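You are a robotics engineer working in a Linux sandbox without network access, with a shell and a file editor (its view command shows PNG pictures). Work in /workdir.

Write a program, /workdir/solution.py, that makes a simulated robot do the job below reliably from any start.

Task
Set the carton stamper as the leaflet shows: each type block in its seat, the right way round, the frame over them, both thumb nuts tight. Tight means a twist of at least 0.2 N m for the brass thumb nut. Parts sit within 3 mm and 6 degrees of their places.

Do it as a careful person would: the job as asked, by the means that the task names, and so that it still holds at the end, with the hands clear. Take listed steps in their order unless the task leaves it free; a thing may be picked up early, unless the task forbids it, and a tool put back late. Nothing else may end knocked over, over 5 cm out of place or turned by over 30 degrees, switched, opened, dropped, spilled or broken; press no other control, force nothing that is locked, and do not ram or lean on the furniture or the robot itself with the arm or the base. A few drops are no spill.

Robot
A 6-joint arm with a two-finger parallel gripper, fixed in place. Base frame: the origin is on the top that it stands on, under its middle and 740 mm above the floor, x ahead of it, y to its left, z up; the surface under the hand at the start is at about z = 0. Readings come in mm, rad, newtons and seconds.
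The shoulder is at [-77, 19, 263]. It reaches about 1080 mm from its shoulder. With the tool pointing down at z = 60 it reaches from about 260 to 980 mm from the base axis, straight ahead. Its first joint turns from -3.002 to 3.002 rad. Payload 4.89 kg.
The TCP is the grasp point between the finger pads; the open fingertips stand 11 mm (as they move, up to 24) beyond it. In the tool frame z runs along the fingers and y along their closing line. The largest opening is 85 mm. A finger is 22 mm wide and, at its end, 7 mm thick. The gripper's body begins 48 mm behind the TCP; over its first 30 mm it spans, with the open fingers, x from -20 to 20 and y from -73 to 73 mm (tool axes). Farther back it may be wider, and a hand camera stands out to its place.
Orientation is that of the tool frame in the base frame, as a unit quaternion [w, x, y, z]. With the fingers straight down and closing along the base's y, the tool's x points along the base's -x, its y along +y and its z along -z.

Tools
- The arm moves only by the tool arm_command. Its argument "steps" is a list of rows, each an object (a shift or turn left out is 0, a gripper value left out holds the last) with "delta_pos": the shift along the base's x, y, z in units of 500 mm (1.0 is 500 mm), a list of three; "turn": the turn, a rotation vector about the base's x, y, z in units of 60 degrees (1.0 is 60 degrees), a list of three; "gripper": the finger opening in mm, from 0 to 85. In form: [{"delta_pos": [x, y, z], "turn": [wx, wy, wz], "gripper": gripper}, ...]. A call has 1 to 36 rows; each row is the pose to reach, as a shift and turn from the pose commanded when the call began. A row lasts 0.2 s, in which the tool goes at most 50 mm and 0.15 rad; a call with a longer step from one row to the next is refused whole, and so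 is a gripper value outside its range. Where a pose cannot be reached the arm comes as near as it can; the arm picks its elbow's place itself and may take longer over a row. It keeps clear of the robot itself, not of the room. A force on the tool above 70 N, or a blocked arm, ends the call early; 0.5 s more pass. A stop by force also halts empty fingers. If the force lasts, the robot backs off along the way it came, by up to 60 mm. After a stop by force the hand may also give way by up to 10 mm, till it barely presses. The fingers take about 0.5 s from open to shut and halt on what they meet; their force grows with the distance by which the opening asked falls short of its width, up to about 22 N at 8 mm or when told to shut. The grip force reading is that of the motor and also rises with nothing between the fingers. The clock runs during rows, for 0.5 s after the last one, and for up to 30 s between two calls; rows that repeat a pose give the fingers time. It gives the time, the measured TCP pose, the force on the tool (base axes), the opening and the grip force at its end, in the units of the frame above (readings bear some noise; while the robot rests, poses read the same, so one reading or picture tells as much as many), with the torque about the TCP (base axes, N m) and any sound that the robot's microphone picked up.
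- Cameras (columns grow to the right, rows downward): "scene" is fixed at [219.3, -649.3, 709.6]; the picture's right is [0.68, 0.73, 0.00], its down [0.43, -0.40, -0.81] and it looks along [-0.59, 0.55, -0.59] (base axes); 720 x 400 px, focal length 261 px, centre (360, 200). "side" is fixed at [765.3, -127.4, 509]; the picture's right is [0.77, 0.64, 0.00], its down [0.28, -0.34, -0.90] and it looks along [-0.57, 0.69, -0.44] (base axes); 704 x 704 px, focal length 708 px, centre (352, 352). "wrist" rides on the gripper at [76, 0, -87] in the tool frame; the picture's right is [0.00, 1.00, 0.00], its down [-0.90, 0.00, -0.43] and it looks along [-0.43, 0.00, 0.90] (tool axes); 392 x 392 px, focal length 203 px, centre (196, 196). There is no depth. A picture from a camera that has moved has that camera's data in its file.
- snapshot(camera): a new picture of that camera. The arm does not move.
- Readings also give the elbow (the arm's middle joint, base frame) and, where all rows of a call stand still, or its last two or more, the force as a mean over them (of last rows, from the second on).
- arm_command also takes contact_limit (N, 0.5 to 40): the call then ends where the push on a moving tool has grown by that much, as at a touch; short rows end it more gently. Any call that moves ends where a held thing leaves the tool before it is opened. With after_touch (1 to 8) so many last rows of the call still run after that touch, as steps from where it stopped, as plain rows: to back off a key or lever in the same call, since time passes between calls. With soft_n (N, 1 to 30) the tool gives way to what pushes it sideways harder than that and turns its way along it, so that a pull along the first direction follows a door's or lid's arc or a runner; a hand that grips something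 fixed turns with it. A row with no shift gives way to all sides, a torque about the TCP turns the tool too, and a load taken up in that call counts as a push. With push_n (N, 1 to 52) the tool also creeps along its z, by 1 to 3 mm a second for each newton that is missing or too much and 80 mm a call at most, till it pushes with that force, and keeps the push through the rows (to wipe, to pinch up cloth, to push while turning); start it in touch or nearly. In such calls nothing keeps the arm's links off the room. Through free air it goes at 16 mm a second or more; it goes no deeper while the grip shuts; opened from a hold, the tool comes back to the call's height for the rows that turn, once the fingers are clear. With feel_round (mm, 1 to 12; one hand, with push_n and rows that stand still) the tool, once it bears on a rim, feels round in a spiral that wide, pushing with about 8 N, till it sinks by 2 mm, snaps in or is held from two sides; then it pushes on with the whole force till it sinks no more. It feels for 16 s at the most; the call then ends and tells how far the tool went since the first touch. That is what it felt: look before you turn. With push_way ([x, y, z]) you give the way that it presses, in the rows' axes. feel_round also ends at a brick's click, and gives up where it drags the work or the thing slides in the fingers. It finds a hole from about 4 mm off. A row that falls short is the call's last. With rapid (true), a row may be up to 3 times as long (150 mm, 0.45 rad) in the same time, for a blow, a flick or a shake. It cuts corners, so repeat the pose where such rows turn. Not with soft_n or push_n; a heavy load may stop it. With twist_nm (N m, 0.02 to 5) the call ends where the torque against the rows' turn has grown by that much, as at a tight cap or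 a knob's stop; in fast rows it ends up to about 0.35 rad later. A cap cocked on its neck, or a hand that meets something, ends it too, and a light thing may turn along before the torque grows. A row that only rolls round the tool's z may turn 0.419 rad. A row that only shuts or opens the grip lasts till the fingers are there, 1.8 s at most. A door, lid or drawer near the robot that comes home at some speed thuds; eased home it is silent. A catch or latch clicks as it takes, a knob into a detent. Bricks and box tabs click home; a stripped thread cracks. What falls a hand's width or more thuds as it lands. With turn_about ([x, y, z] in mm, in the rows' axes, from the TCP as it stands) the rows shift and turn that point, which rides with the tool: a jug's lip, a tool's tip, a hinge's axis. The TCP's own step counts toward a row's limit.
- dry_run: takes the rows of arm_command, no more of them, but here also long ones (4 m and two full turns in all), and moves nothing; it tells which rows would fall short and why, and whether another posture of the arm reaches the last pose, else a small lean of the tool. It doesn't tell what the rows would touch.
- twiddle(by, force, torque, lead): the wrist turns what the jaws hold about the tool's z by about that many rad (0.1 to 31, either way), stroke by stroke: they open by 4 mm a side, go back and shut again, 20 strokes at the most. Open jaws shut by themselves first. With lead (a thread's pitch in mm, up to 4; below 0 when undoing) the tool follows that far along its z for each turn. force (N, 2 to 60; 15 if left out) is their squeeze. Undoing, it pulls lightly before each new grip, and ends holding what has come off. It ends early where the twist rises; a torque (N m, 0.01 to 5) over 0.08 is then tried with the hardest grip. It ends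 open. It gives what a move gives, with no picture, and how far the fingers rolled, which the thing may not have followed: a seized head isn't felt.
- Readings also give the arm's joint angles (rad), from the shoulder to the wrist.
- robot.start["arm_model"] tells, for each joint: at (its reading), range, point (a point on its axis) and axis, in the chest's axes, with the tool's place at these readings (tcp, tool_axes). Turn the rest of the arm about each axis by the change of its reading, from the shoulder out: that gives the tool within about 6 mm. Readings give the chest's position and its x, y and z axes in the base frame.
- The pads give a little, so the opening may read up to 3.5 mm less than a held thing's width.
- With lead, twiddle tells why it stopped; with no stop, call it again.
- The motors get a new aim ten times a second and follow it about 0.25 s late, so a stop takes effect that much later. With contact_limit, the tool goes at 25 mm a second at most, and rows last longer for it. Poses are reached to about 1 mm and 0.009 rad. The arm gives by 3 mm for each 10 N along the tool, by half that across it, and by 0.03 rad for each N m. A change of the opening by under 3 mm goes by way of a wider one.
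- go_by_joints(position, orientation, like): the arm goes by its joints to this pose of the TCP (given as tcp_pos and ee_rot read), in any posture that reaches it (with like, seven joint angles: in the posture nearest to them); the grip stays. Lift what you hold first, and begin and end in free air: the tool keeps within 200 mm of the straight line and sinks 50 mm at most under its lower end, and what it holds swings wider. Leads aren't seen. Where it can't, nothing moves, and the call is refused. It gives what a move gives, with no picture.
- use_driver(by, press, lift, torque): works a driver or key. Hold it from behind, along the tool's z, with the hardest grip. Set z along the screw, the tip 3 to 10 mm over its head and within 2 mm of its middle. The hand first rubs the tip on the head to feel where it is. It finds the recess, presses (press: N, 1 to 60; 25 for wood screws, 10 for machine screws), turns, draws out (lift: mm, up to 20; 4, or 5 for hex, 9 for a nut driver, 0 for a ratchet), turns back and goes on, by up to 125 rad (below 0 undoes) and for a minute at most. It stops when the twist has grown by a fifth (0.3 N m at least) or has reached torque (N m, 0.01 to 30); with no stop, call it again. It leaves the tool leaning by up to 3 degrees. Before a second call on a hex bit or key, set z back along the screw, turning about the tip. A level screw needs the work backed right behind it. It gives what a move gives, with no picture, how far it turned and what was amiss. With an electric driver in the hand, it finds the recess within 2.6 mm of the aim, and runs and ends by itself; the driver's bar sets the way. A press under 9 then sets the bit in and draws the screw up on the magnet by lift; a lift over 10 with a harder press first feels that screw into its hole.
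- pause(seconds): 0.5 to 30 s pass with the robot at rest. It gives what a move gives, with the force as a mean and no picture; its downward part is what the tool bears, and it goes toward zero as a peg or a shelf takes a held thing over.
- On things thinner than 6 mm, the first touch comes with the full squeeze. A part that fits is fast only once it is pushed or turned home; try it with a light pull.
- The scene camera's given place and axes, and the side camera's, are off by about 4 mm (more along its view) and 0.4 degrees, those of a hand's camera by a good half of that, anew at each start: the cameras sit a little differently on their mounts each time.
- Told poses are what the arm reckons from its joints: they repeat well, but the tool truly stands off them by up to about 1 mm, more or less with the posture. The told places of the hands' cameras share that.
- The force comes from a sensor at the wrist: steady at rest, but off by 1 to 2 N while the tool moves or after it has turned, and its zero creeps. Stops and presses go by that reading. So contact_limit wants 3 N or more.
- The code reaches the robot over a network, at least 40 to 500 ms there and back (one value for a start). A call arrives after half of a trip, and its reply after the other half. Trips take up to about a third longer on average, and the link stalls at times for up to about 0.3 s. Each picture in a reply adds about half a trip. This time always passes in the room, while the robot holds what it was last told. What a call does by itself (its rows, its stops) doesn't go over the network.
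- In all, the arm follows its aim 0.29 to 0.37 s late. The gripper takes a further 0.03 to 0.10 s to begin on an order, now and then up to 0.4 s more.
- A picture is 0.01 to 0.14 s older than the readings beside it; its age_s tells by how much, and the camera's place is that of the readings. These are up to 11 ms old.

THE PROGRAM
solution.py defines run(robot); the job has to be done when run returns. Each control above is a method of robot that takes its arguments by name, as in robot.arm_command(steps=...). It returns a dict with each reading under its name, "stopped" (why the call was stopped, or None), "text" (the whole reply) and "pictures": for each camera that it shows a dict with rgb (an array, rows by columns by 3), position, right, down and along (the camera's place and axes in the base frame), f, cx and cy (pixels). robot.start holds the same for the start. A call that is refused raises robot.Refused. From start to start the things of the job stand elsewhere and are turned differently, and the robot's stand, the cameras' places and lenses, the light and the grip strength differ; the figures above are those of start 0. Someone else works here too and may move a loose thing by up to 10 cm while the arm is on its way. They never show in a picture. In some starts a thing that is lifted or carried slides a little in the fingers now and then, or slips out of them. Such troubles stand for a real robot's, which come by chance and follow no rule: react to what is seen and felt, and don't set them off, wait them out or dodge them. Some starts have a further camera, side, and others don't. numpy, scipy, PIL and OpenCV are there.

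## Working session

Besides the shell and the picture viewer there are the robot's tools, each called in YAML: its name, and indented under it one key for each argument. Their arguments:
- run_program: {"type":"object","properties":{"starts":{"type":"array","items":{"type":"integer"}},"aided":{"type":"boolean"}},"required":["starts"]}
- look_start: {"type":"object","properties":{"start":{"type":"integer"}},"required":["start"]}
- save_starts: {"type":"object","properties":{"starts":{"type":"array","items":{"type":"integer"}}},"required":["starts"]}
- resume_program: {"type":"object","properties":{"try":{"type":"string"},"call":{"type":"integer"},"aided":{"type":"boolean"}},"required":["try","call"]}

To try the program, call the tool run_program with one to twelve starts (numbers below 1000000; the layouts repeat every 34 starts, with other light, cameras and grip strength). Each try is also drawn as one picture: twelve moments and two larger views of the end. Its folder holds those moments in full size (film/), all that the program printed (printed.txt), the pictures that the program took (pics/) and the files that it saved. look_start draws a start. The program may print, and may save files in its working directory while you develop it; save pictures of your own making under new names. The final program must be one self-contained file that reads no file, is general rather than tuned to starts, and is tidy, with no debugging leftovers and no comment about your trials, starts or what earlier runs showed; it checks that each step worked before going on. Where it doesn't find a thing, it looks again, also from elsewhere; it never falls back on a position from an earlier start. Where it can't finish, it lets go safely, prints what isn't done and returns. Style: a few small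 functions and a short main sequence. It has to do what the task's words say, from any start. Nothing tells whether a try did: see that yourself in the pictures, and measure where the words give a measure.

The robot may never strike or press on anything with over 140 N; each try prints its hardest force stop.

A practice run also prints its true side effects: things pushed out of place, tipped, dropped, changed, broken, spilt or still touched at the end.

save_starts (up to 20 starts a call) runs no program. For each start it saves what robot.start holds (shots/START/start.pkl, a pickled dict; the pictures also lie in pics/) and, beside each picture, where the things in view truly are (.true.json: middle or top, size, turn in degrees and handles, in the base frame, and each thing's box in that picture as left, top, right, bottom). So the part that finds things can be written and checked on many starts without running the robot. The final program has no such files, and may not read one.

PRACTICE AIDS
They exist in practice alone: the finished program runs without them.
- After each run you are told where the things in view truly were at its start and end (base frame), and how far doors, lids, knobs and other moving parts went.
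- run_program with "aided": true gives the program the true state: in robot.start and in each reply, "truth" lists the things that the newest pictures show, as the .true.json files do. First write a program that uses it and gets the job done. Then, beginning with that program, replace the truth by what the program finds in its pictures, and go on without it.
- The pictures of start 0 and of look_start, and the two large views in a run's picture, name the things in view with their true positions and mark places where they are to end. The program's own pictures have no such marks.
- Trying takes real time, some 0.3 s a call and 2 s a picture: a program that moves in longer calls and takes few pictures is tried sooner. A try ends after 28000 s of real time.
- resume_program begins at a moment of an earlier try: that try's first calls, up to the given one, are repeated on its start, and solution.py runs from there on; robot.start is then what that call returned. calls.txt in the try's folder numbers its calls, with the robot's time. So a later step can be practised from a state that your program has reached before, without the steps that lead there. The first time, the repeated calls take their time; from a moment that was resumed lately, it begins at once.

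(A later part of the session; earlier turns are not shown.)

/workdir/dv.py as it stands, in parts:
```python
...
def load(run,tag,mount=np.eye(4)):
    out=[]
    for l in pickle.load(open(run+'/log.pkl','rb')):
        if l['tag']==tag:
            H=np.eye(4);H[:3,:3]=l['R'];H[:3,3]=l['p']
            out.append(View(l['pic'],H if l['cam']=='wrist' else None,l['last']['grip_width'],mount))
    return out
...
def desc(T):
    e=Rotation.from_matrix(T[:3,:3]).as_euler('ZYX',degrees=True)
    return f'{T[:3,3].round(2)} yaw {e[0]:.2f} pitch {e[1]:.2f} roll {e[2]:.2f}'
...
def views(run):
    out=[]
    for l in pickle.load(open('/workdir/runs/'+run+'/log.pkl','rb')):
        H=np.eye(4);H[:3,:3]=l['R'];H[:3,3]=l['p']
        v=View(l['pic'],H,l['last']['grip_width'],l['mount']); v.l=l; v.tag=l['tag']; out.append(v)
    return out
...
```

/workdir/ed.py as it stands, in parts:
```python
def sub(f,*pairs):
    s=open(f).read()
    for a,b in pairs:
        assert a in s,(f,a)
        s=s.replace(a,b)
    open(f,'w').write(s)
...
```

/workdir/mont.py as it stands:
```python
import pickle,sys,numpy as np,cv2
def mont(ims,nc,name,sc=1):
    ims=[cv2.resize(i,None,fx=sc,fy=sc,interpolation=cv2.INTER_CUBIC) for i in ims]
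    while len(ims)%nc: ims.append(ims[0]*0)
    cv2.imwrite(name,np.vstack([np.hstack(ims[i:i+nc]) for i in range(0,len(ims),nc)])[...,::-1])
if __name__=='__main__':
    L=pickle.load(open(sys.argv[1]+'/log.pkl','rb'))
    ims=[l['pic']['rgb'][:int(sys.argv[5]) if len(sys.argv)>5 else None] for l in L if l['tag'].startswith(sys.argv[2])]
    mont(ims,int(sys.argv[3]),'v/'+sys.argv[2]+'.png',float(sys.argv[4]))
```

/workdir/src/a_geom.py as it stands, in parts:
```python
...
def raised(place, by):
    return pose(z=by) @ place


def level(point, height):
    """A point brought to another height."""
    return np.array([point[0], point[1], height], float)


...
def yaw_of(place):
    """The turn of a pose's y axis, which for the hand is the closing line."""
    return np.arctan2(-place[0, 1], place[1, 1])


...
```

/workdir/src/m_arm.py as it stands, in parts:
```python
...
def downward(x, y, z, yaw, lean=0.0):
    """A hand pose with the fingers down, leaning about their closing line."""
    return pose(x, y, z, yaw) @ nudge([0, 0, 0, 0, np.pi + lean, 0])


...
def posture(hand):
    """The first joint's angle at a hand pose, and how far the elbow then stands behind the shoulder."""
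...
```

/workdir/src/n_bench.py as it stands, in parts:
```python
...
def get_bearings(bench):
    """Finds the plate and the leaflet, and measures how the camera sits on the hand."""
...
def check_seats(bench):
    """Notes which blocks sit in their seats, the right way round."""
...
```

```bash
cd /workdir && cat src/p_job.py; cat debug.py drops.py mk.sh rep.sh ed.py dv.py
```

```text
# ---------------------------------------------------------------- handling parts

def let_go(bench, by=8):
    arm = bench.arm
    bench.last_seen = apply(arm.hand, [0, 0, 16])
    arm.grip(arm.opening + by)
    arm.move(arm.aim @ pose(z=-20), 8)
    arm.rise_to(max(CARRY, arm.aim[2, 3] + 20))


def run_up(grasp):
    """Where the hand begins to feel its way to a grasp: farther off if it leans."""
    return grasp @ pose(z=-45 if grasp[2, 2] < -0.99 else -90)


def take(bench, grasp, width, room=11):
    """Grips a part of this width. Tells whether that worked."""
    arm = bench.arm
    arm.grip(width + room)
    arm.travel(run_up(grasp))
    short = arm.touch(grasp)
    if short > 1:
        arm.lift(1.5)
    if short < 4 and abs(arm.grip(0) - width) < min(3.5, width / 2):
        arm.held, bench.misses = arm.opening, 0
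        return True
    dbg('not taken', short, arm.opening)
    bench.misses += 1
    let_go(bench, width + room - arm.opening)
    return False


def reachable(bench, grasps):
    """The grasps that the arm can reach, leaving out as many of the first as have been missed."""
    fit = (grasp for grasp in grasps if bench.arm.can_reach(run_up(grasp), grasp))
    options = list(islice(fit, bench.misses + 2))
    if not options:
        raise Unfinished("a part is out of reach")
    return options[bench.misses % len(options):]


def stances(part, yaws):
    """Yaws and leans for gripping a part: first leaning as it does, then upright, then any."""
    leaning = [(yaw, np.clip(lean_of(part[:3, 2], yaw), *LEAN_RANGE)) for yaw in yaws[:2]]
    leaning.sort(key=lambda stance: -stance[1])
    return (leaning if tilt_of(part) > 25 * DEG else []) + [(yaw, lean) for lean in LEANS for yaw in yaws]


def set_aside(bench, part, grasp, width):
    """Stands a part on bare table, as upright as the hand can turn it, so that it can be gripped better."""
    arm, places = bench.arm, free_spots(bench)
    yaw = yaw_of(grasp)
    lean = np.clip(wrap(lean_of(-grasp[:3, 2], yaw) - lean_of(part[:3, 2], yaw)), *LEAN_RANGE)
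    if not take(bench, grasp, width, 14):
        return
    arm.rise_to(max(CARRY, arm.aim[2, 3] + 25))
    for spot, turn in product(places, np.copysign(90 * DEG, arm.wrist) * np.array([-1, 1])):
        hand = downward(*spot[:2], 0, bearing(spot) + turn, lean) @ pose(z=-FINGERTIP)
        over = raised(hand, CARRY - hand[2, 3])
        if arm.can_reach(over, hand, downward(*spot[:2], 25, yaw_of(hand))):
            arm.travel(over)
            arm.touch(hand, 3)
            dbg('set aside', desc(arm.hand), tilt_of(part) / DEG)
            return let_go(bench, 12)
    raise Unfinished("there is no room to set a part down")


def insert(arm, goal):
    """Lowers a held part into its place, feeling round for it if it stops too high."""
    for reach in (3, 5):
        if arm.touch(raised(goal, -2)) > 4.5:
            log("feel from", desc(inv(goal) @ arm.hand))
            arm.send([arm.aim] * 2, push_n=6, feel_round=reach)
        log('inserted', desc(inv(goal) @ arm.hand))
        if arm.hand[2, 3] < goal[2, 3] + 4:
            return
        if reach == 3:
            arm.lift(5)
            arm.move(raised(goal, arm.aim[2, 3] - goal[2, 3]))


# ---------------------------------------------------------------- the type blocks

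def block_grasps(face):
    """Hand poses that grip a block's body: across its height first, if that is about level."""
    sides = [axis for axis in (1, 0, 2) if abs(face[2, axis]) < 0.72]
    yaws = [bearing(face[:3, axis]) + turn for axis in sides for turn in (np.pi / 2, -np.pi / 2)]
    tip = apply(face, [0, 0, -9]) - [0, 0, 2 + 5 * face[2, 2]]
    return [downward(*tip, yaw, lean) @ pose(z=-FINGERTIP) for yaw, lean in stances(face, yaws)]


def block_width(name, hold):
    """How wide a block is between the fingers: its body, or from below its flange."""
    size = block_size(name) - (0 if hold[2, 2] > 0.4 else np.array([2, 9, 0]))
    return size[abs(hold[:3, 1]).argmax()]


def plan_block(bench, name, face):
    """How to hold a block, and the seat that this hold can bring it to; None if it must be set aside first."""
    holds = [inv(face) @ grasp for grasp in reachable(bench, block_grasps(face))]
    if tilt_of(face) < DEG:
        holds.sort(key=lambda hold: norm(apply(face @ hold, CAMERA) - bench.plate[:3, 3]))
        for hold, seat in product(holds, block_seats(name)):
            if abs(hold[0, 0]) > 0.999 and bench.arm.can_reach(bench.plate @ seat @ hold):
                return hold, seat
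    return holds[0], None


def seat_block(bench, name, seat, hold):
    """Carries the gripped block to its seat, allowing for how far it has slid down in the fingers."""
    arm = bench.arm
    arm.rise_to(max(CARRY, arm.aim[2, 3] + 25))
    track_plate(bench, seat @ hold)
    view = bench.look(raised(bench.plate @ seat @ hold, 41))
    face = arm.hand @ inv(hold)
    slid, match = best(TYPE[name].fit([view], raised(face, -by), [0, 0.3, 3, 0, 0, 0.02]) for by in (0, 4, 8))
    slide = np.clip(face[2, 3] - slid[2, 3], 0, 12) * (match > 0.7)
    log('slide', face[2, 3] - slid[2, 3], match)
    insert(arm, raised(bench.plate @ seat @ hold, slide))
    let_go(bench)
    check_seats(bench)


def set_block(bench, name):
    """Brings a block into its seat, or one stage nearer to that."""
    rough = face = find_block(bench, name)
    hold, seat = plan_block(bench, name, rough)
    width = block_width(name, hold)
    if tilt_of(rough) < DEG:
        bench.arm.grip(width + 11)
        face = measure_block(bench, name, rough, rough @ hold)
    if face is None:
        dbg('block gone', name)
        bench.last_seen, bench.overview = rough[:3, 3], []
    elif sits(face, bench.plate @ block_seats(name), 2.7, 5):
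        dbg('sits after all', name)
        bench.done.add(name)
    elif apart(face, rough)[1] > 9 * DEG:
        bench.faces[name] = face
    elif seat is None:
        set_aside(bench, face, face @ hold, width)
    elif take(bench, face @ hold, width, 11):
        hold[[0, 2], 3] = (inv(face) @ bench.arm.hand @ pose(z=20))[[0, 2], 3] + [0, 20]
        seat_block(bench, name, seat, hold)


# ---------------------------------------------------------------- the frame

def lower_frame(bench, seat, hold):
    """Lowers the held frame over the studs, after looking how it hangs in the fingers."""
    arm = bench.arm
    tab = pose(0, np.copysign(52, hold[1, 3]), 7)
    edges = FRAME_EDGES - [*tab[:3, 3], 0, 0, 0, 0]
    arm.travel(raised(bench.plate @ seat @ hold, 55))
    for height in (35, 24, 24, 24):
        view = bench.look()
        starts = [arm.hand @ inv(hold) @ tab @ nudge([0, 0, z, 0, pitch * DEG, 0]) for z in (0, -5) for pitch in (0, 8, -8, 16, -16)]
        place, share = best(fit_edges([view], start, edges, [3, 0.5, 3, 0.03, 0.1, 0.01]) for start in starts)
        log('frame in hand', desc(inv(starts[0]) @ place), share)
        if share > 0.4:
            hold = tab @ inv(place) @ arm.hand
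        arm.move(raised(bench.plate @ seat @ hold, height), 10)
        if height < 30:
            left = arm.touch(bench.plate @ seat @ hold)
            log('frame left', left)
            if left < 13:
                return
            arm.lift(10)
    insert(arm, bench.plate @ seat @ hold)


def plan_frame(bench, frame, seats):
    """How to hold the frame by one of its tabs, and the way round in which that can bring it to the plate."""
    tabs = (-52, 52) if bench.misses % 2 else (52, -52)
    for lean, y, turn in product(LEANS, tabs, (0, np.pi)):
        hold = downward(0, y, 1 + 11 * abs(np.sin(lean)), turn, lean) @ pose(z=-FINGERTIP)
        if bench.arm.can_reach(run_up(frame @ hold), frame @ hold, raised(frame @ hold, 65)):
            for seat in sorted(seats, key=lambda seat: apart(bench.plate @ seat, frame)[1]):
                if bench.arm.can_reach(bench.plate @ seat @ hold):
                    return hold, seat
    raise Unfinished("the frame is out of reach")


def set_frame(bench, name):
    """Lays the frame over the blocks, or finds it lying there."""
    arm = bench.arm
    frame, seats = find_frame(bench), [pose(z=SEATED_FRAME, yaw=turn) for turn in (0, np.pi)]
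    if sits(frame, bench.plate @ seats, 2.7, 2.5):
        return bench.done.add(name)
    hold, seat = plan_frame(bench, frame, seats)
    track_plate(bench, seat @ hold)
    if take(bench, frame @ hold, 4, 12):
        hold = inv(frame) @ arm.hand
        outline = apply(inv(hold), grid(100, 50, 50).reshape(-1, 3))
        arm.bulk = np.vstack([HAND, np.insert(outline, 3, 10, axis=1)])
        arm.lift(max(45, 87 - frame[2, 3]), 15)
        lower_frame(bench, seat, hold)
        let_go(bench, 4)
        check_seats(bench)
        bench.last_seen = bench.plate[:3, 3]


# ---------------------------------------------------------------- the thumb nuts

def nut_grasps(bench, top):
    """Hand poses that grip a nut's head: along its level line, or where the ground beside it is most even."""
    centre = apply(top, [0, 0, -4.5])
    yaws = bearing(centre) + DEG * np.array([0, 30, -30, 60, -60, 90, -90, 120, -120])
    if abs(top[2, 2]) < np.cos(7 * DEG):
        yaws = bearing(top[:3, 2]) + DEG * np.array([0, 180, 20, -20])
    else:
        view, pads = bench.look(), np.vstack([grid(12, 6, 2, -6) + [0, y, 0] for y in (22, -22)])
        ground = mosaic([view], blueness, np.array([apply(pose(*centre, yaw), pads) for yaw in yaws]))
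        uneven = (abs(ground - np.median(ground)) > 0.12).mean((1, 2))
        yaws = yaws[np.argsort(uneven + 0.002 * np.arange(len(yaws)))][:max(4, (uneven < uneven.min() + 0.03).sum())]
    return [downward(*centre, yaw, lean) @ pose(9 * np.tanh(2 * lean), 0, -20.5) for yaw, lean in stances(top, yaws)]


def pull_tight(arm, end, idle):
    """Turns the gripped nut on in small steps, up to a pose. Lets go, and gives the twist that it bore."""
    while arm.twist - idle < TWIST + 0.06 and wrap(yaw_of(arm.aim) - yaw_of(end)) > 0:
        arm.send([arm.aim @ pose(yaw=1.2 * DEG)])
        log('  pull', arm.twist - idle, arm.opening)
    borne = arm.twist
    arm.grip(31)
    log('  borne', borne - arm.twist)
    return borne - arm.twist


def screw_down(arm, grasp, rise):
    """Runs a nut down by its rise in short strokes that keep the fingers off the blocks. Tells if it is tight."""
    arm.grip(31)
    arm.travel(raised(grasp, 35))
    if arm.touch(raised(grasp, rise)) > 3:
        return False
    idle = arm.twist
    for stroke in range(int(9 * rise) + 25):
        left = max(0, rise - stroke / 9)
        turned = [raised(grasp, left) @ pose(yaw=angle * DEG) for angle in np.linspace(-20, 20, 5 if left > 1.2 else 13)]
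        arm.send([arm.aim, raised(grasp, left)] + turned[:1] * 3, [31] * 4 + [0])
        closed = arm.twist - idle
        free = arm.twist - idle < 0.15 and arm.send(turned[1:], twist_nm=0.15) and arm.twist - idle < 0.15
        log('stroke', stroke, free, closed, arm.twist - idle, arm.opening, arm.last['contact_force'])
        if arm.opening < 20:
            return False
        if not free:
            if pull_tight(arm, turned[-1] @ pose(yaw=6 * DEG), idle) > TWIST:
                return True
            idle = arm.twist
            arm.move(raised(grasp, left))
    return False


def tighten_nut(bench, seat, hand, rise):
    """Screws down the nut on a stud. Tells whether it bore the twist and is seen to lie on the frame."""
    track_plate(bench, hand)
    tight = screw_down(bench.arm, bench.plate @ hand, max(0, rise))
    let_go(bench, 31 - bench.arm.opening)
    check_seats(bench)
    top = measure_nut(bench, (bench.plate @ seat)[:3, 3])
    log('nut done', tight, top is not None and desc(inv(bench.plate @ seat) @ top))
    return tight and top is not None and tilt_of(top) < DEG and apart(top, bench.plate @ seat)[0] < 2.7


def start_nut(bench, top, hand):
    """Carries the gripped nut to its stud and sets it on the thread."""
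    arm = bench.arm
    goal = raised(hand, STARTED_NUT - SEATED_NUT) @ pose(-apply(inv(arm.hand), top[:3, 3])[0])
    arm.rise_to(max(CARRY, arm.aim[2, 3] + 25))
    track_plate(bench, hand)
    arm.travel(raised(bench.plate @ goal, 25))
    insert(arm, bench.plate @ goal)
    let_go(bench, 31 - arm.opening)


def set_nut(bench, name):
    """Tightens a nut that is on its stud, or brings one a stage nearer to that."""
    top, seat = find_nut(bench), pose(STUDS[name], 0, SEATED_NUT)
    hand = min((seat @ downward(0, 0, 16, turn) for turn in (0, np.pi)),
               key=lambda hand: abs(bench.arm.wrist_angle(bench.plate @ hand)))
    x, y, rise = apply(inv(bench.plate @ seat), top[:3, 3])
    if np.hypot(x, y) < 3 and rise < 8.5 and tilt_of(top) < DEG:
        if tighten_nut(bench, seat, hand, rise):
            bench.done.add(name)
        return
    grasp = reachable(bench, nut_grasps(bench, top))[0]
    if tilt_of(top) > DEG or grasp[2, 2] > -0.999:
        set_aside(bench, top, grasp, 25)
    elif take(bench, grasp, 25, 12):
        start_nut(bench, top, hand)


# ---------------------------------------------------------------- the job

STEPS = {**dict.fromkeys(SEATS, set_block), "frame": set_frame, **dict.fromkeys(STUDS, set_nut)}


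def undone(bench):
    return [name for name in STEPS if name not in bench.done]


def carry_out(bench, name):
    """Works at a step till it is seen to be done."""
    bench.last_seen, bench.misses = None, 0
    for _ in range(14):
        log('--', name)
        try:
            STEPS[name](bench, name)
        except Slipped:
            dbg('slipped', name, desc(bench.arm.hand))
            bench.last_seen, bench.overview = level(bench.arm.hand[:, 3], 30), []
        if name in bench.done:
            return
    raise Unfinished(f"the {name} would not go into its place")


def withdraw(bench):
    """Puts down whatever is still held and takes the hand clear."""
    arm = bench.arm
    with suppress(Slipped):
        if arm.held:
            arm.touch(raised(arm.aim, FINGERTIP - arm.aim[2, 3]))
            let_go(bench)
    arm.rise_to(OVERHEAD)


def run(robot):
    bench = Bench(robot)
    try:
        get_bearings(bench)
        for name in [*SEATS, *STEPS]:  # the blocks come up twice, in case one is knocked from its seat
            if name not in bench.done:
                carry_out(bench, name)
    except (Unfinished, robot.Refused) as trouble:
        print(f"Stopped: {trouble}.")
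    withdraw(bench)
    print(f"Not done: {', '.join(undone(bench))}." if undone(bench) else "The stamper is set.")




import pickle, sys, traceback
np.set_printoptions(suppress=True,linewidth=200,precision=2)
LOG=[];TXT=[];NOW=[0,0]
def desc(T):
    e=Rotation.from_matrix(T[:3,:3]).as_euler('ZYX',degrees=True)
    return f'{T[:3,3].round(1)} y{e[0]:.1f} p{e[1]:.1f} r{e[2]:.1f}'
def log(*a):
    TXT.append(f'{NOW[0]:.0f}s v{len(LOG)} '+' '.join(f'{x:.2f}' if isinstance(x,(float,np.floating)) else str(x) for x in a))
def dbg(*a):
    log('!!',*a)
_note=Arm.note
def note(self,reply):
    self.last=reply; NOW[0]=reply['time_s']
    t=reply.get('text','')
    if reply.get('stopped') and not any(k in reply['stopped'] for k in ('as was asked','amount asked','it sank')): log('STOP',reply['stopped'])
    for k in reply:
        if 'sound' in k or 'heard' in k or 'felt' in k or 'feel' in k: log(k,reply[k])
    if 'out of reach' in t: dbg('out of reach',reply['tcp_pos'])
    return _note(self,reply)
Arm.note=note
class Spy:
    def __init__(s,r): s.r=r
    def __getattr__(s,k): return getattr(s.r,k)
    def snapshot(s,**k):
        rep=s.r.snapshot(**k); f=sys._getframe(1); b=f.f_locals['self']; names=[]
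        while f: names.append(f.f_code.co_name); f=f.f_back
        tag=[n for n in names if not n.startswith(('look','<'))][0]
        LOG.append(dict(tag=tag,cam='wrist',pic=rep['pictures']['wrist'],p=b.arm.hand[:3,3].copy(),R=b.arm.hand[:3,:3].copy(),truth=rep.get('truth'),mount=b.mount,plate=b.plate,leaflet=b.arm.leaflet,t=NOW[0],last=dict(grip_width=b.arm.opening)))
        return rep
_run=run
def run(robot):
    try: _run(Spy(robot))
    except Exception: print(traceback.format_exc()[-600:])
    finally:
        pickle.dump(LOG,open('log.pkl','wb')); open('log.txt','w').write('\n'.join(TXT)+'\n')
DROPS={'O':1,'arrows':1,'2':1,'5':1,'frame':2,'first thumb nut':1,'second thumb nut':1}
_send,_carry=Arm.send,carry_out
CUR=[None,None]
def carry_out(bench,what,*a):
    CUR[0]=what
    if CUR[1] is None: CUR[1]=np.random.default_rng(int(abs(bench.plate[0,3])*100))
    return _carry(bench,what,*a)
def send(self,poses,grips=(),**o):
    rng=CUR[1]
    if self.held and not o and DROPS.get(CUR[0]) and len(poses)>4 and abs(poses[0][2,3]-poses[-1][2,3])<5 and rng.random()<.8:
        DROPS[CUR[0]]-=1; k=rng.integers(1,len(poses)); w=self.held; self.held=0; self.bulk=HAND
        poses=(poses+poses[-1:]*2)[:k+2]
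        _send(self,poses,[0]*k+[w+8]*2); _send(self,[self.aim],[0])
        raise Slipped
    return _send(self,poses,grips,**o)
Arm.send=send
cd /workdir; cat src/*.py debug.py $1 > solution.py; python3 -m py_compile solution.py
for d in /workdir/runs/$1_start*; do echo "== ${d##*start} feel $(grep -c 'feel from' $d/log.txt) strokes $(grep -c stroke $d/log.txt) tries $(grep -c -- ' -- ' $d/log.txt) borne $(grep borne $d/log.txt | awk '{printf "%s ",$4}') left $(grep 'frame left' $d/log.txt | awk '{printf "%s ",$5}')"; grep -E '!!|STOP' $d/log.txt | grep -v 'left the tool' | tr -s ' ' | cut -c1-${2:-90}; done
def sub(f,*pairs):
    s=open(f).read()
    for a,b in pairs:
        assert a in s,(f,a)
        s=s.replace(a,b)
    open(f,'w').write(s)
def cut(f,a,b,new):
    s=open(f).read(); i=s.index(a); j=s.index(b,i+1) if b else len(s)
    open(f,'w').write(s[:i]+new+s[j:])
A,B,C,M,N,P=['/workdir/src/'+x+'.py' for x in 'a_geom b_edges c_parts m_arm n_bench p_job'.split()]
import glob,pickle
for f in sorted(glob.glob('/workdir/src/*.py')): exec(open(f).read())
from mont import mont
def load(run,tag,mount=np.eye(4)):
    out=[]
    for l in pickle.load(open(run+'/log.pkl','rb')):
        if l['tag']==tag:
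            H=np.eye(4);H[:3,:3]=l['R'];H[:3,3]=l['p']
            out.append(View(l['pic'],H if l['cam']=='wrist' else None,l['last']['grip_width'],mount))
    return out
def draw(v,T,M,sc=2):
    im=cv2.resize(v.rgb.clip(0,255).astype(np.uint8),None,fx=sc,fy=sc,interpolation=cv2.INTER_CUBIC)
    for p in v.project(apply(T,M[:,:3])): cv2.circle(im,tuple(int(x) for x in (p+.5)*sc),sc//4,(255,0,0),-1)
    return im
def desc(T):
    e=Rotation.from_matrix(T[:3,:3]).as_euler('ZYX',degrees=True)
    return f'{T[:3,3].round(2)} yaw {e[0]:.2f} pitch {e[1]:.2f} roll {e[2]:.2f}'
np.set_printoptions(suppress=True,linewidth=200)
def views(run):
    out=[]
    for l in pickle.load(open('/workdir/runs/'+run+'/log.pkl','rb')):
        H=np.eye(4);H[:3,:3]=l['R'];H[:3,3]=l['p']
        v=View(l['pic'],H,l['last']['grip_width'],l['mount']); v.l=l; v.tag=l['tag']; out.append(v)
    return out
def tr(v,name): return [(t['centre'],t['yaw'],t['tilt']) for t in v.l['truth'] or [] if name in t['name']]
def show(run,idx,nc=4,sc=1,rows=290):
    V=views(run); mont([V[i].rgb[:rows].astype(np.uint8) for i in idx],nc,'/workdir/v/a.png',sc)
```

```bash
cd /workdir && python3 - <<'E'
from ed import *
sub(P,('''    """Hand poses that grip a block's body: across its height first, if that is about level."""
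    sides = [axis for axis in (1, 0, 2) if abs(face[2, axis]) < 0.72]
''','''    """Hand poses that grip a block's body along its two most level axes, by choice across the type's height."""
    sides = np.argsort(abs(face[2, :3]) + [0, -0.3, 0.2])[:2]
'''),
('''        get_bearings(bench)
''','''        get_bearings(bench)
        check_seats(bench)
'''))
E
sh mk.sh drops.py; ls runs | tail -8; tail -5 runs/024_start3/calls.txt; tail -5 runs/024_start4/calls.txt; tail -4 runs/024_start3/log.txt
```

```text
020_start11
021_start11
022_start26
022_start8
023_start3
023_start4
024_start3
024_start4
588 936.0 s arm_command
589 937.1 s arm_command
590 937.3 s snapshot
591 939.0 s arm_command
592 939.2 s snapshot
952 1563.7 s arm_command
953 1566.1 s arm_command
954 1566.3 s snapshot
955 1567.9 s arm_command
956 1568.1 s snapshot
904s v114 check 7 [ 0.2  0.1 -0.1] y0.6 p0.0 r0.0 0.94
904s v114 check 3 [-0.4 -0.3 -0.1] y0.3 p0.0 r0.0 0.95
904s v114 check 5 [-0.2 -0.  -0. ] y-0.0 p0.0 r0.0 0.94
904s v114 -- frame
```

resume_program:
  try: "024_start3"
  call: 591
  aided: true

```text
start 3: the program ran to its end; ended at 945 s after 3 calls; force stops 0; side effects: none; picture: runs/025_start3/film.png
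truly, at the start (base frame, mm): steel stamp plate middle [183.0, 438.0, 19.0], turned 156.0 degrees; arrows block middle [124.0, 736.0, 21.0], turned 90.0 degrees; letter t block middle [256.0, 664.0, 21.0], turned 90.0 degrees; letter o block middle [190.0, 616.0, 21.0], turned 90.0 degrees; letter l block middle [190.0, 760.0, 21.0], turned 90.0 degrees; figure five block middle [342.0, 625.0, 16.0], turned 145.0 degrees; figure three block middle [190.0, 712.0, 21.0], turned 90.0 degrees; figure seven block middle [413.0, 749.0, 16.0], turned -154.0 degrees; figure two block middle [124.0, 616.0, 21.0], turned 90.0 degrees; figure four block middle [237.0, 708.0, 21.0], turned 5.0 degrees; silver clamping frame middle [162.0, 210.0, 27.0], turned 90.0 degrees; brass thumb nut middle [355.0, 162.0, 7.0], turned 65.0 degrees; brass thumb nut middle [272.0, 293.0, 15.0], turned -163.0 degrees; figure one block middle [190.0, 664.0, 21.0], turned 90.0 degrees; wooden type tray middle [190.0, 688.0, 6.0], turned 90.0 degrees; wooden parts board middle [200.0, 210.0, 9.0], turned 90.0 degrees
truly, at the end (base frame, mm): steel stamp plate middle [183.0, 438.0, 19.0], turned 156.0 degrees; arrows block middle [212.0, 397.0, 28.0], turned 156.0 degrees; letter t block middle [172.0, 414.0, 28.0], turned 156.0 degrees; letter o block middle [147.0, 426.0, 28.0], turned 156.0 degrees; letter l block middle [120.0, 437.0, 28.0], turned 157.0 degrees; figure five block middle [247.0, 438.0, 28.0], turned 157.0 degrees; figure three block middle [221.0, 450.0, 28.0], turned 156.0 degrees; figure seven block middle [194.0, 462.0, 28.0], turned 156.0 degrees; figure two block middle [167.0, 473.0, 28.0], turned 156.0 degrees; figure four block middle [140.0, 486.0, 28.0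], turned 156.0 degrees; silver clamping frame middle [162.0, 210.0, 27.0], turned 90.0 degrees; brass thumb nut middle [355.0, 162.0, 7.0], turned 65.0 degrees; brass thumb nut middle [272.0, 293.0, 15.0], turned -163.0 degrees
Stopped: the arm's way is blocked.
Not done: L, O, T, arrows, 4, 2, 7, 3, 5, frame, first thumb nut, second thumb nut.
```

```bash
cd /workdir && cat runs/025_start3/log.txt; tail -4 runs/025_start3/calls.txt; cat runs/025_start3/printed.txt; python3 - <<'E'
from dv import *
V=views('024_start3')
for v in V[-3:]: print(v.tag, desc(v.hand), posture(v.hand))
E
```

```text
945s v0 STOP stopped in row 4: the arm was blocked (upper arm on something outside); the commanded pose is now the measured one
591 939.0 s arm_command
592 942.5 s arm_command
593 942.7 s dry_run
594 945.3 s arm_command
Stopped: the arm's way is blocked.
Not done: L, O, T, arrows, 4, 2, 7, 3, 5, frame, first thumb nut, second thumb nut.
survey [-46.5 448.9 359.3] yaw -2.75 pitch -0.11 roll -179.88 (np.float64(1.510098910031516), np.float64(41.63790703282647))
measure_frame [167.3 295.4 161.6] yaw -127.12 pitch -11.14 roll 179.97 (np.float64(0.8013593932432374), np.float64(33.016217413997715))
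measure_frame [239.  241.2 161.1] yaw -127.01 pitch -11.08 roll 179.86 (np.float64(0.5330239947145206), np.float64(47.29148855666115))
```

```bash
cd /workdir && python3 - <<'E'
from dv import *
V=views('024_start3')
h=raised(V[-1].hand,420-V[-1].hand[2,3])
print(posture(h))
g=downward(*h[:3,3],yaw_of(h)); print(posture(g))
print(desc(V[-1].l['leaflet']))
import pickle,json
for s in range(34):
    d=pickle.load(open(f'shots/{s}/start.pkl','rb'))
    print(s,d['tcp_pos'],np.round(d['elbow']),np.round(d['chest position']), np.round(d['ee_rot'],2))
E
```

```text
(np.float64(0.5330239947145206), np.float64(171.99639362180812))
(np.float64(0.4699242101319184), np.float64(221.5003621066237))
[-99.56 427.88   0.  ] yaw 96.00 pitch 0.00 roll 0.00
0 [-11.3, 474.3, 349.6] [ 50. -19. 688.] [  0.   0. 263.] [0. 0. 1. 0.]
1 [616.7, 224.8, 336.9] [163.  24. 675.] [ -1.   0. 263.] [0. 0. 1. 0.]
2 [-59.5, 593.0, 348.4] [ 56. 107. 674.] [  0.   0. 263.] [0. 0. 1. 0.]
3 [331.9, 452.9, 308.5] [ 86.  35. 686.] [  0.  -0. 263.] [0. 0. 1. 0.]
4 [302.8, 372.4, 296.8] [ 25. -20. 686.] [ -0.   0. 263.] [0. 0. 1. 0.]
5 [138.0, 631.6, 252.5] [108. 159. 655.] [  0.  -0. 263.] [-0. -0.  1. -0.]
6 [415.6, 399.9, 341.2] [ 89.  28. 686.] [ -0.   0. 263.] [0. 0. 1. 0.]
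7 [276.5, 488.2, 271.8] [ 94.  54. 683.] [  0.   0. 263.] [ 0.  0.  1. -0.]
8 [237.1, 602.4, 348.7] [116. 116. 668.] [ -0.  -0. 263.] [0. 0. 1. 0.]
9 [386.0, 267.0, 251.0] [ 18.  -8. 686.] [  0.   0. 263.] [0. 0. 1. 0.]
10 [-138.3, 362.0, 282.1] [ 65. -69. 683.] [  0.   0. 263.] [-0.  0.  1.  0.]
11 [299.6, 465.6, 342.7] [ 73.  25. 687.] [  0.  -0. 263.] [0. 0. 1. 0.]
12 [105.2, 638.2, 219.9] [103. 175. 648.] [ -0.   0. 263.] [0. 0. 1. 0.]
13 [407.2, 421.6, 280.9] [113.  48. 682.] [ -0.   0. 263.] [0. 0. 1. 0.]
14 [112.1, 637.0, 257.7] [101. 160. 655.] [  0.   0. 263.] [0. 0. 1. 0.]
15 [105.2, 550.8, 348.3] [ 71.  55. 684.] [ -0.   0. 263.] [0. 0. 1. 0.]
16 [35.5, 645.8, 254.7] [ 82. 171. 652.] [  0.   0. 263.] [-0.  0.  1.  0.]
17 [353.4, 521.9, 241.2] [147. 106. 666.] [  0.   0. 263.] [0. 0. 1. 0.]
18 [-120.2, 368.5, 349.6] [ 65. -95. 677.] [ -0.   0. 263.] [0. 0. 1. 0.]
19 [-85.8, 378.3, 220.0] [ 54. -39. 686.] [  0.   0. 263.] [0. 0. 1. 0.]
20 [376.5, 220.3, 270.8] [-33. -17. 678.] [  0.  -0. 263.] [0. 0. 1. 0.]
21 [436.9, 401.1, 243.9] [134.  56. 678.] [ -0.   0. 263.] [0. 0. 1. 0.]
22 [221.3, 608.0, 329.5] [115. 123. 666.] [  0.   0. 263.] [0. 0. 1. 0.]
23 [89.6, 465.8, 350.0] [ 42. -29. 687.] [  0.   0. 263.] [0. 0. 1. 0.]
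24 [582.8, 233.1, 348.3] [133.  21. 681.] [ -1.   0. 263.] [0. 0. 1. 0.]
25 [407.5, 422.4, 245.1] [127.  58. 679.] [ -0.   0. 263.] [0. 0. 1. 0.]
26 [302.0, 399.7, 299.4] [ 44.  -5. 688.] [  0.  -0. 263.] [-0.  0.  1. -0.]
27 [-17.3, 473.6, 348.6] [ 51. -18. 688.] [ -0.  -0. 263.] [0. 0. 1. 0.]
28 [292.9, 552.2, 319.0] [118.  93. 674.] [  0.   0. 263.] [ 0.  0.  1. -0.]
29 [349.7, 287.0, 342.8] [-29. -35. 677.] [ -0.   0. 263.] [0. 0. 1. 0.]
30 [121.6, 459.7, 327.6] [ 41. -24. 687.] [  0.  -0. 263.] [ 0. -0.  1. -0.]
31 [196.3, 616.2, 286.0] [116. 137. 661.] [  0.   0. 263.] [0. 0. 1. 0.]
32 [-33.8, 386.1, 244.1] [ 46. -63. 683.] [ -0.   0. 263.] [ 0.  0.  1. -0.]
33 [-0.6, 456.7, 278.9] [ 51. -12. 688.] [  0.  -0. 263.] [ 0. -0.  1.  0.]
```

View /workdir/runs/025_start3/film.png

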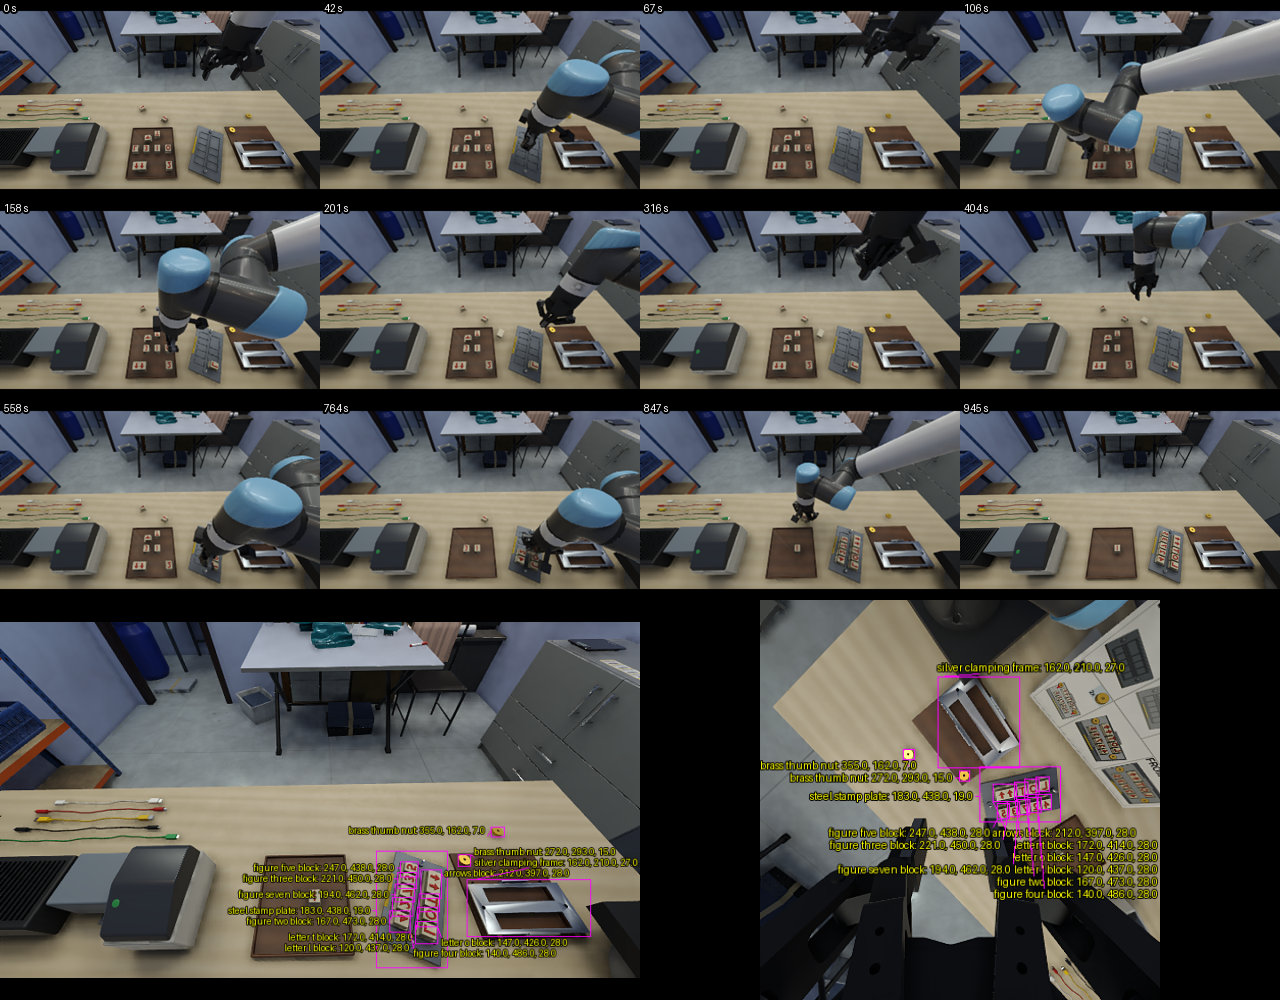

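```bash
cd /workdir && cat > solution.py <<'E'
def run(robot):
    s=robot.start
    for k in ('tcp_pos','ee_rot','joint angles','elbow','contact_force'): print(k,s[k])
E
grep -n -B1 -A1 blocked runs/0*/log.txt | cut -c1-200 | head -20
```

```text
runs/019_start26/log.txt-2-258s v34 block L L [190.1 760.   35.7] y89.9 p2.8 r3.0 0.97
runs/019_start26/log.txt:3:281s v34 STOP stopped in row 3: the arm was blocked; the commanded pose is now the measured one
runs/019_start26/log.txt:4:284s v34 STOP stopped in row 9: the arm was blocked (forearm on something outside); the commanded pose is now the measured one
runs/019_start26/log.txt-5-402s v51 block T T [254.  641.2  35.8] y117.8 p5.8 r0.4 0.97
runs/019_start26/log.txt-6-524s v66 block 4 4 [256.2 712.4  35.7] y89.5 p-2.4 r0.8 0.97
runs/019_start26/log.txt:7:548s v66 STOP stopped in row 3: the arm was blocked (forearm on something outside); the commanded pose is now the measured one
runs/019_start26/log.txt:8:551s v66 STOP stopped in row 7: the arm was blocked (forearm on something outside); the commanded pose is now the measured one
runs/019_start26/log.txt-9-693s v89 block 2 2 [124.2 615.9  35.6] y90.0 p3.4 r2.1 0.97
--
runs/019_start7/log.txt-10-475s v73 block 7 7 [241.1 773.7  36.2] y83.9 p-0.8 r0.8 0.96
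runs/019_start7/log.txt:11:498s v73 STOP stopped in row 3: the arm was blocked (forearm on something outside); the commanded pose is now the measured one
runs/019_start7/log.txt:12:501s v73 STOP stopped in row 8: the arm was blocked (forearm on something outside); the commanded pose is now the measured one
runs/019_start7/log.txt-13-576s v88 block 5 5 [344.5 601.   31.6] y166.5 p-3.6 r-2.8 0.97
--
runs/019_start8/log.txt-5-565s v82 block 2 2 [134.1 644.2  36.5] y-179.8 p0.8 r0.5 0.95
runs/019_start8/log.txt:6:588s v82 STOP stopped in row 3: the arm was blocked (forearm on something outside); the commanded pose is now the measured one
runs/019_start8/log.txt:7:591s v82 STOP stopped in row 6: the arm was blocked (forearm on something outside); the commanded pose is now the measured one
runs/019_start8/log.txt-8-681s v98 block 7 7 [341.8 737.5  31.4] y-125.2 p2.1 r-0.7 0.96
--
runs/022_start26/log.txt-10-442s v67 nut [196.  151.4  56. ] y-3.4 p2.6 r-32.5 0.00
```

resume_program:
  try: "025_start3"
  call: 594

```text
start 3: the program ran to its end; ended at 945 s after 0 calls; force stops 0; side effects: none; picture: runs/026_start3/film.png
truly, at the start (base frame, mm): steel stamp plate middle [183.0, 438.0, 19.0], turned 156.0 degrees; arrows block middle [124.0, 736.0, 21.0], turned 90.0 degrees; letter t block middle [256.0, 664.0, 21.0], turned 90.0 degrees; letter o block middle [190.0, 616.0, 21.0], turned 90.0 degrees; letter l block middle [190.0, 760.0, 21.0], turned 90.0 degrees; figure five block middle [342.0, 625.0, 16.0], turned 145.0 degrees; figure three block middle [190.0, 712.0, 21.0], turned 90.0 degrees; figure seven block middle [413.0, 749.0, 16.0], turned -154.0 degrees; figure two block middle [124.0, 616.0, 21.0], turned 90.0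 degrees; figure four block middle [237.0, 708.0, 21.0], turned 5.0 degrees; silver clamping frame middle [162.0, 210.0, 27.0], turned 90.0 degrees; brass thumb nut middle [355.0, 162.0, 7.0], turned 65.0 degrees; brass thumb nut middle [272.0, 293.0, 15.0], turned -163.0 degrees; figure one block middle [190.0, 664.0, 21.0], turned 90.0 degrees; wooden type tray middle [190.0, 688.0, 6.0], turned 90.0 degrees; wooden parts board middle [200.0, 210.0, 9.0], turned 90.0 degrees
truly, at the end (base frame, mm): steel stamp plate middle [183.0, 438.0, 19.0], turned 156.0 degrees; arrows block middle [212.0, 397.0, 28.0], turned 156.0 degrees; letter t block middle [172.0, 414.0, 28.0], turned 156.0 degrees; letter o block middle [147.0, 426.0, 28.0], turned 156.0 degrees; letter l block middle [120.0, 437.0, 28.0], turned 157.0 degrees; figure five block middle [247.0, 438.0, 28.0], turned 157.0 degrees; figure three block middle [221.0, 450.0, 28.0], turned 156.0 degrees; figure seven block middle [194.0, 462.0, 28.0], turned 156.0 degrees; figure two block middle [167.0, 473.0, 28.0], turned 156.0 degrees; figure four block middle [140.0, 486.0, 28.0], turned 156.0 degrees; silver clamping frame middle [162.0, 210.0, 27.0], turned 90.0 degrees; brass thumb nut middle [355.0, 162.0, 7.0], turned 65.0 degrees; brass thumb nut middle [272.0, 293.0, 15.0], turned -163.0 degrees
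tcp_pos [251.9, 242.4, 468.8]
ee_rot [-0.051, -0.445, 0.894, -0.025]
joint angles [0.492, -0.428, 0.0, 1.819, 1.288, 1.618, -0.429]
elbow [-99.2, -76.9, 649.9]
contact_force [0.4, 0.2, 0.1]
```

```bash
cd /workdir && grep -n blocked runs/02*/log.txt | cut -c1-200; python3 - <<'E'
import pickle,numpy as np
np.set_printoptions(suppress=True,precision=2,linewidth=200)
d=pickle.load(open('shots/3/start.pkl','rb'))
for j in d['arm_model']['joints'] if 'joints' in d['arm_model'] else d['arm_model'].items(): print(j)
for s in range(34):
    d=pickle.load(open(f'shots/{s}/start.pkl','rb'))
    print(s,{k:np.round(v['position']).tolist() for k,v in d['pictures'].items() if k!='wrist'})
E
```

```text
runs/022_start26/log.txt:11:448s v67 STOP stopped in row 6: the arm was blocked (upper arm on something outside); the commanded pose is now the measured one
runs/022_start26/log.txt:12:449s v67 STOP stopped in row 3: the arm was blocked (upper arm on something outside); the commanded pose is now the measured one
runs/022_start26/log.txt:13:452s v67 STOP stopped in row 3: the arm was blocked (upper arm on something outside); the commanded pose is now the measured one
runs/022_start26/log.txt:14:454s v67 STOP stopped in row 4: the arm was blocked (upper arm on something outside); the commanded pose is now the measured one
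runs/022_start26/log.txt:15:458s v67 STOP stopped in row 2: the arm was blocked (upper arm on something outside); the commanded pose is now the measured one
runs/022_start26/log.txt:20:565s v85 STOP stopped in row 5: the arm was blocked (upper arm on something outside); the commanded pose is now the measured one
runs/022_start26/log.txt:21:567s v85 STOP stopped in row 3: the arm was blocked (upper arm on something outside); the commanded pose is now the measured one
runs/022_start26/log.txt:22:569s v85 STOP stopped in row 3: the arm was blocked (upper arm on something outside); the commanded pose is now the measured one
runs/022_start26/log.txt:23:572s v85 STOP stopped in row 4: the arm was blocked (upper arm on something outside); the commanded pose is now the measured one
runs/022_start26/log.txt:24:576s v85 STOP stopped in row 3: the arm was blocked (upper arm on something outside); the commanded pose is now the measured one
runs/022_start26/log.txt:38:784s v120 STOP stopped in row 7: the arm was blocked (upper arm on something outside); the commanded pose is now the measured one
runs/022_start26/log.txt:39:787s v120 STOP stopped in row 4: the arm was blocked (upper arm on something outside); the commanded pose is now the measured one
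runs/022_start26/log.txt:40:789s v120 STOP stopped in row 4: the arm was blocked (upper arm on something outside); the commanded pose is now the measured one
runs/022_start26/log.txt:41:793s v120 STOP stopped in row 5: the arm was blocked (upper arm on something outside); the commanded pose is now the measured one
runs/022_start26/log.txt:47:917s v141 STOP stopped in row 7: the arm was blocked (upper arm on something outside); the commanded pose is now the measured one
runs/022_start26/log.txt:49:920s v141 STOP stopped in row 4: the arm was blocked (upper arm on something outside); the commanded pose is now the measured one
runs/022_start26/log.txt:50:924s v141 STOP stopped in row 4: the arm was blocked (upper arm on something outside); the commanded pose is now the measured one
runs/022_start26/log.txt:51:926s v141 STOP stopped in row 6: the arm was blocked (upper arm on something outside); the commanded pose is now the measured one
runs/022_start26/log.txt:65:1139s v176 STOP stopped in row 7: the arm was blocked (upper arm on something outside); the commanded pose is now the measured one
runs/022_start26/log.txt:66:1142s v176 STOP stopped in row 4: the arm was blocked (upper arm on something outside); the commanded pose is now the measured one
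runs/022_start26/log.txt:67:1144s v176 STOP stopped in row 4: the arm was blocked (upper arm on something outside); the commanded pose is now the measured one
runs/022_start26/log.txt:68:1148s v176 STOP stopped in row 5: the arm was blocked (upper arm on something outside); the commanded pose is now the measured one
runs/022_start26/log.txt:74:1271s v197 STOP stopped in row 6: the arm was blocked (upper arm on something outside); the commanded pose is now the measured one
runs/022_start26/log.txt:75:1273s v197 STOP stopped in row 3: the arm was blocked (upper arm on something outside); the commanded pose is now the measured one
runs/022_start26/log.txt:76:1276s v197 STOP stopped in row 4: the arm was blocked (upper arm on something outside); the commanded pose is now the measured one
runs/022_start26/log.txt:77:1279s v197 STOP stopped in row 4: the arm was blocked (upper arm on something outside); the commanded pose is now the measured one
runs/022_start26/log.txt:78:1283s v197 STOP stopped in row 3: the arm was blocked (upper arm on something outside); the commanded pose is now the measured one
runs/022_start26/log.txt:83:1382s v214 STOP stopped in row 7: the arm was blocked (upper arm on something outside); the commanded pose is now the measured one
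runs/022_start26/log.txt:84:1386s v214 STOP stopped in row 4: the arm was blocked (upper arm on something outside); the commanded pose is now the measured one
runs/022_start26/log.txt:85:1389s v214 STOP stopped in row 4: the arm was blocked (upper arm on something outside); the commanded pose is now the measured one
runs/022_start26/log.txt:86:1391s v214 STOP stopped in row 5: the arm was blocked (upper arm on something outside); the commanded pose is now the measured one
runs/025_start3/log.txt:1:945s v0 STOP stopped in row 4: the arm was blocked (upper arm on something outside); the commanded pose is now the measured one
('at', [0.77353, 0.1014, 0.0, 1.82265, 1.92475, 1.5701, 0.7751])
('range', [[-2.96706, 2.96706], [-1.65806, 1.95477], [0.0, 0.0], [0.03491, 2.86234], [-1.15192, 4.76475], [-2.96706, 2.96706], [-3.05433, 3.05433]])
('point', [[60.0, 0.0, 0.0], [-36.4, 98.7, 0.0], [-36.4, 98.7, 0.0], [85.9, 35.1, 422.9], [349.0, 292.0, 287.2], [260.3, 382.9, 287.2], [331.8, 452.8, 187.3]])
('axis', [[0.0, 0.0, 1.0], [-0.6986, 0.7155, 0.0], [0.0, 0.0, 0.0], [-0.6986, 0.7155, 0.0], [0.6986, -0.7155, 0.0], [-0.7155, -0.6986, -0.0007], [0.0, 0.0011, -1.0]])
('slides', [False, False, False, False, False, False, False])
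('tcp', [331.8, 453.0, 45.3])
('tool_axes', [[-1.0, 0.0015, 0.0], [0.0015, 1.0, 0.0011], [0.0, 0.0011, -1.0]])
0 {'scene': [219.0, -649.0, 710.0], 'side': [765.0, -127.0, 509.0]}
1 {'scene': [51.0, 500.0, 709.0], 'side': [289.0, 1345.0, 449.0]}
2 {'scene': [399.0, 650.0, 709.0], 'side': [672.0, -644.0, 368.0]}
3 {'scene': [51.0, 650.0, 549.0], 'side': [335.0, 1264.0, 412.0]}
4 {'scene': [50.0, 650.0, 709.0], 'side': [839.0, 1090.0, 497.0]}
5 {'scene': [400.0, 500.0, 549.0], 'side': [596.0, -309.0, 548.0]}
6 {'scene': [220.0, 650.0, 709.0], 'side': [668.0, 1212.0, 344.0]}
7 {'scene': [51.0, 650.0, 549.0], 'side': [581.0, 1182.0, 518.0]}
8 {'scene': [50.0, 500.0, 709.0], 'side': [409.0, 1231.0, 454.0]}
9 {'scene': [220.0, 650.0, 549.0], 'side': [629.0, 1200.0, 433.0]}
10 {'scene': [400.0, 649.0, 709.0], 'side': [511.0, -331.0, 431.0]}
11 {'scene': [221.0, -650.0, 710.0], 'side': [1042.0, -528.0, 400.0]}
12 {'scene': [400.0, 650.0, 549.0], 'side': [743.0, -612.0, 675.0]}
13 {'scene': [220.0, 650.0, 549.0], 'side': [943.0, 1372.0, 638.0]}
14 {'scene': [399.0, 500.0, 549.0], 'side': [800.0, 1053.0, 540.0]}
15 {'scene': [399.0, 650.0, 709.0], 'side': [1003.0, -436.0, 519.0]}
16 {'scene': [399.0, 650.0, 709.0], 'side': [659.0, -244.0, 506.0]}
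17 {'scene': [50.0, 500.0, 709.0], 'side': [980.0, -486.0, 443.0]}
18 {'scene': [50.0, 500.0, 709.0], 'side': [567.0, 1210.0, 331.0]}
19 {'scene': [50.0, 500.0, 549.0], 'side': [492.0, 1227.0, 349.0]}
20 {'scene': [50.0, 649.0, 549.0], 'side': [774.0, 1161.0, 483.0]}
21 {'scene': [50.0, 650.0, 549.0], 'side': [1292.0, -291.0, 550.0]}
22 {'scene': [399.0, 650.0, 549.0], 'side': [832.0, 990.0, 422.0]}
23 {'scene': [399.0, 650.0, 549.0], 'side': [820.0, -204.0, 386.0]}
24 {'scene': [400.0, 500.0, 709.0], 'side': [680.0, 1161.0, 425.0]}
25 {'scene': [51.0, 500.0, 549.0], 'side': [707.0, 1161.0, 359.0]}
26 {'scene': [400.0, 650.0, 549.0], 'side': [482.0, 1217.0, 429.0]}
27 {'scene': [399.0, -499.0, 550.0], 'side': [748.0, -216.0, 447.0]}
28 {'scene': [400.0, -499.0, 709.0], 'side': [698.0, -272.0, 472.0]}
29 {'scene': [50.0, 500.0, 709.0], 'side': [618.0, -334.0, 319.0]}
30 {'scene': [220.0, 650.0, 709.0], 'side': [781.0, 1093.0, 468.0]}
31 {'scene': [400.0, 650.0, 549.0], 'side': [755.0, 1094.0, 431.0]}
32 {'scene': [50.0, 650.0, 709.0], 'side': [878.0, -561.0, 476.0]}
33 {'scene': [400.0, 649.0, 709.0], 'side': [948.0, 564.0, 413.0]}
```

View /workdir/start0/pics/000_scene.png

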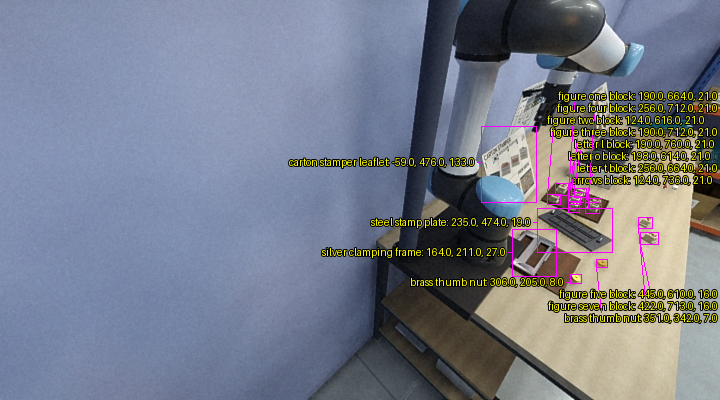

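```bash
cd /workdir && python3 - <<'E'
import pickle,numpy as np
from mont import mont
ims=[]
for s in (3,26,21,13,11,1):
    d=pickle.load(open(f'shots/{s}/start.pkl','rb'))
    ims.append(d['pictures']['side']['rgb'])
mont(ims,3,'/workdir/v/a.png',0.75)
E
```

```text
(no output)
```

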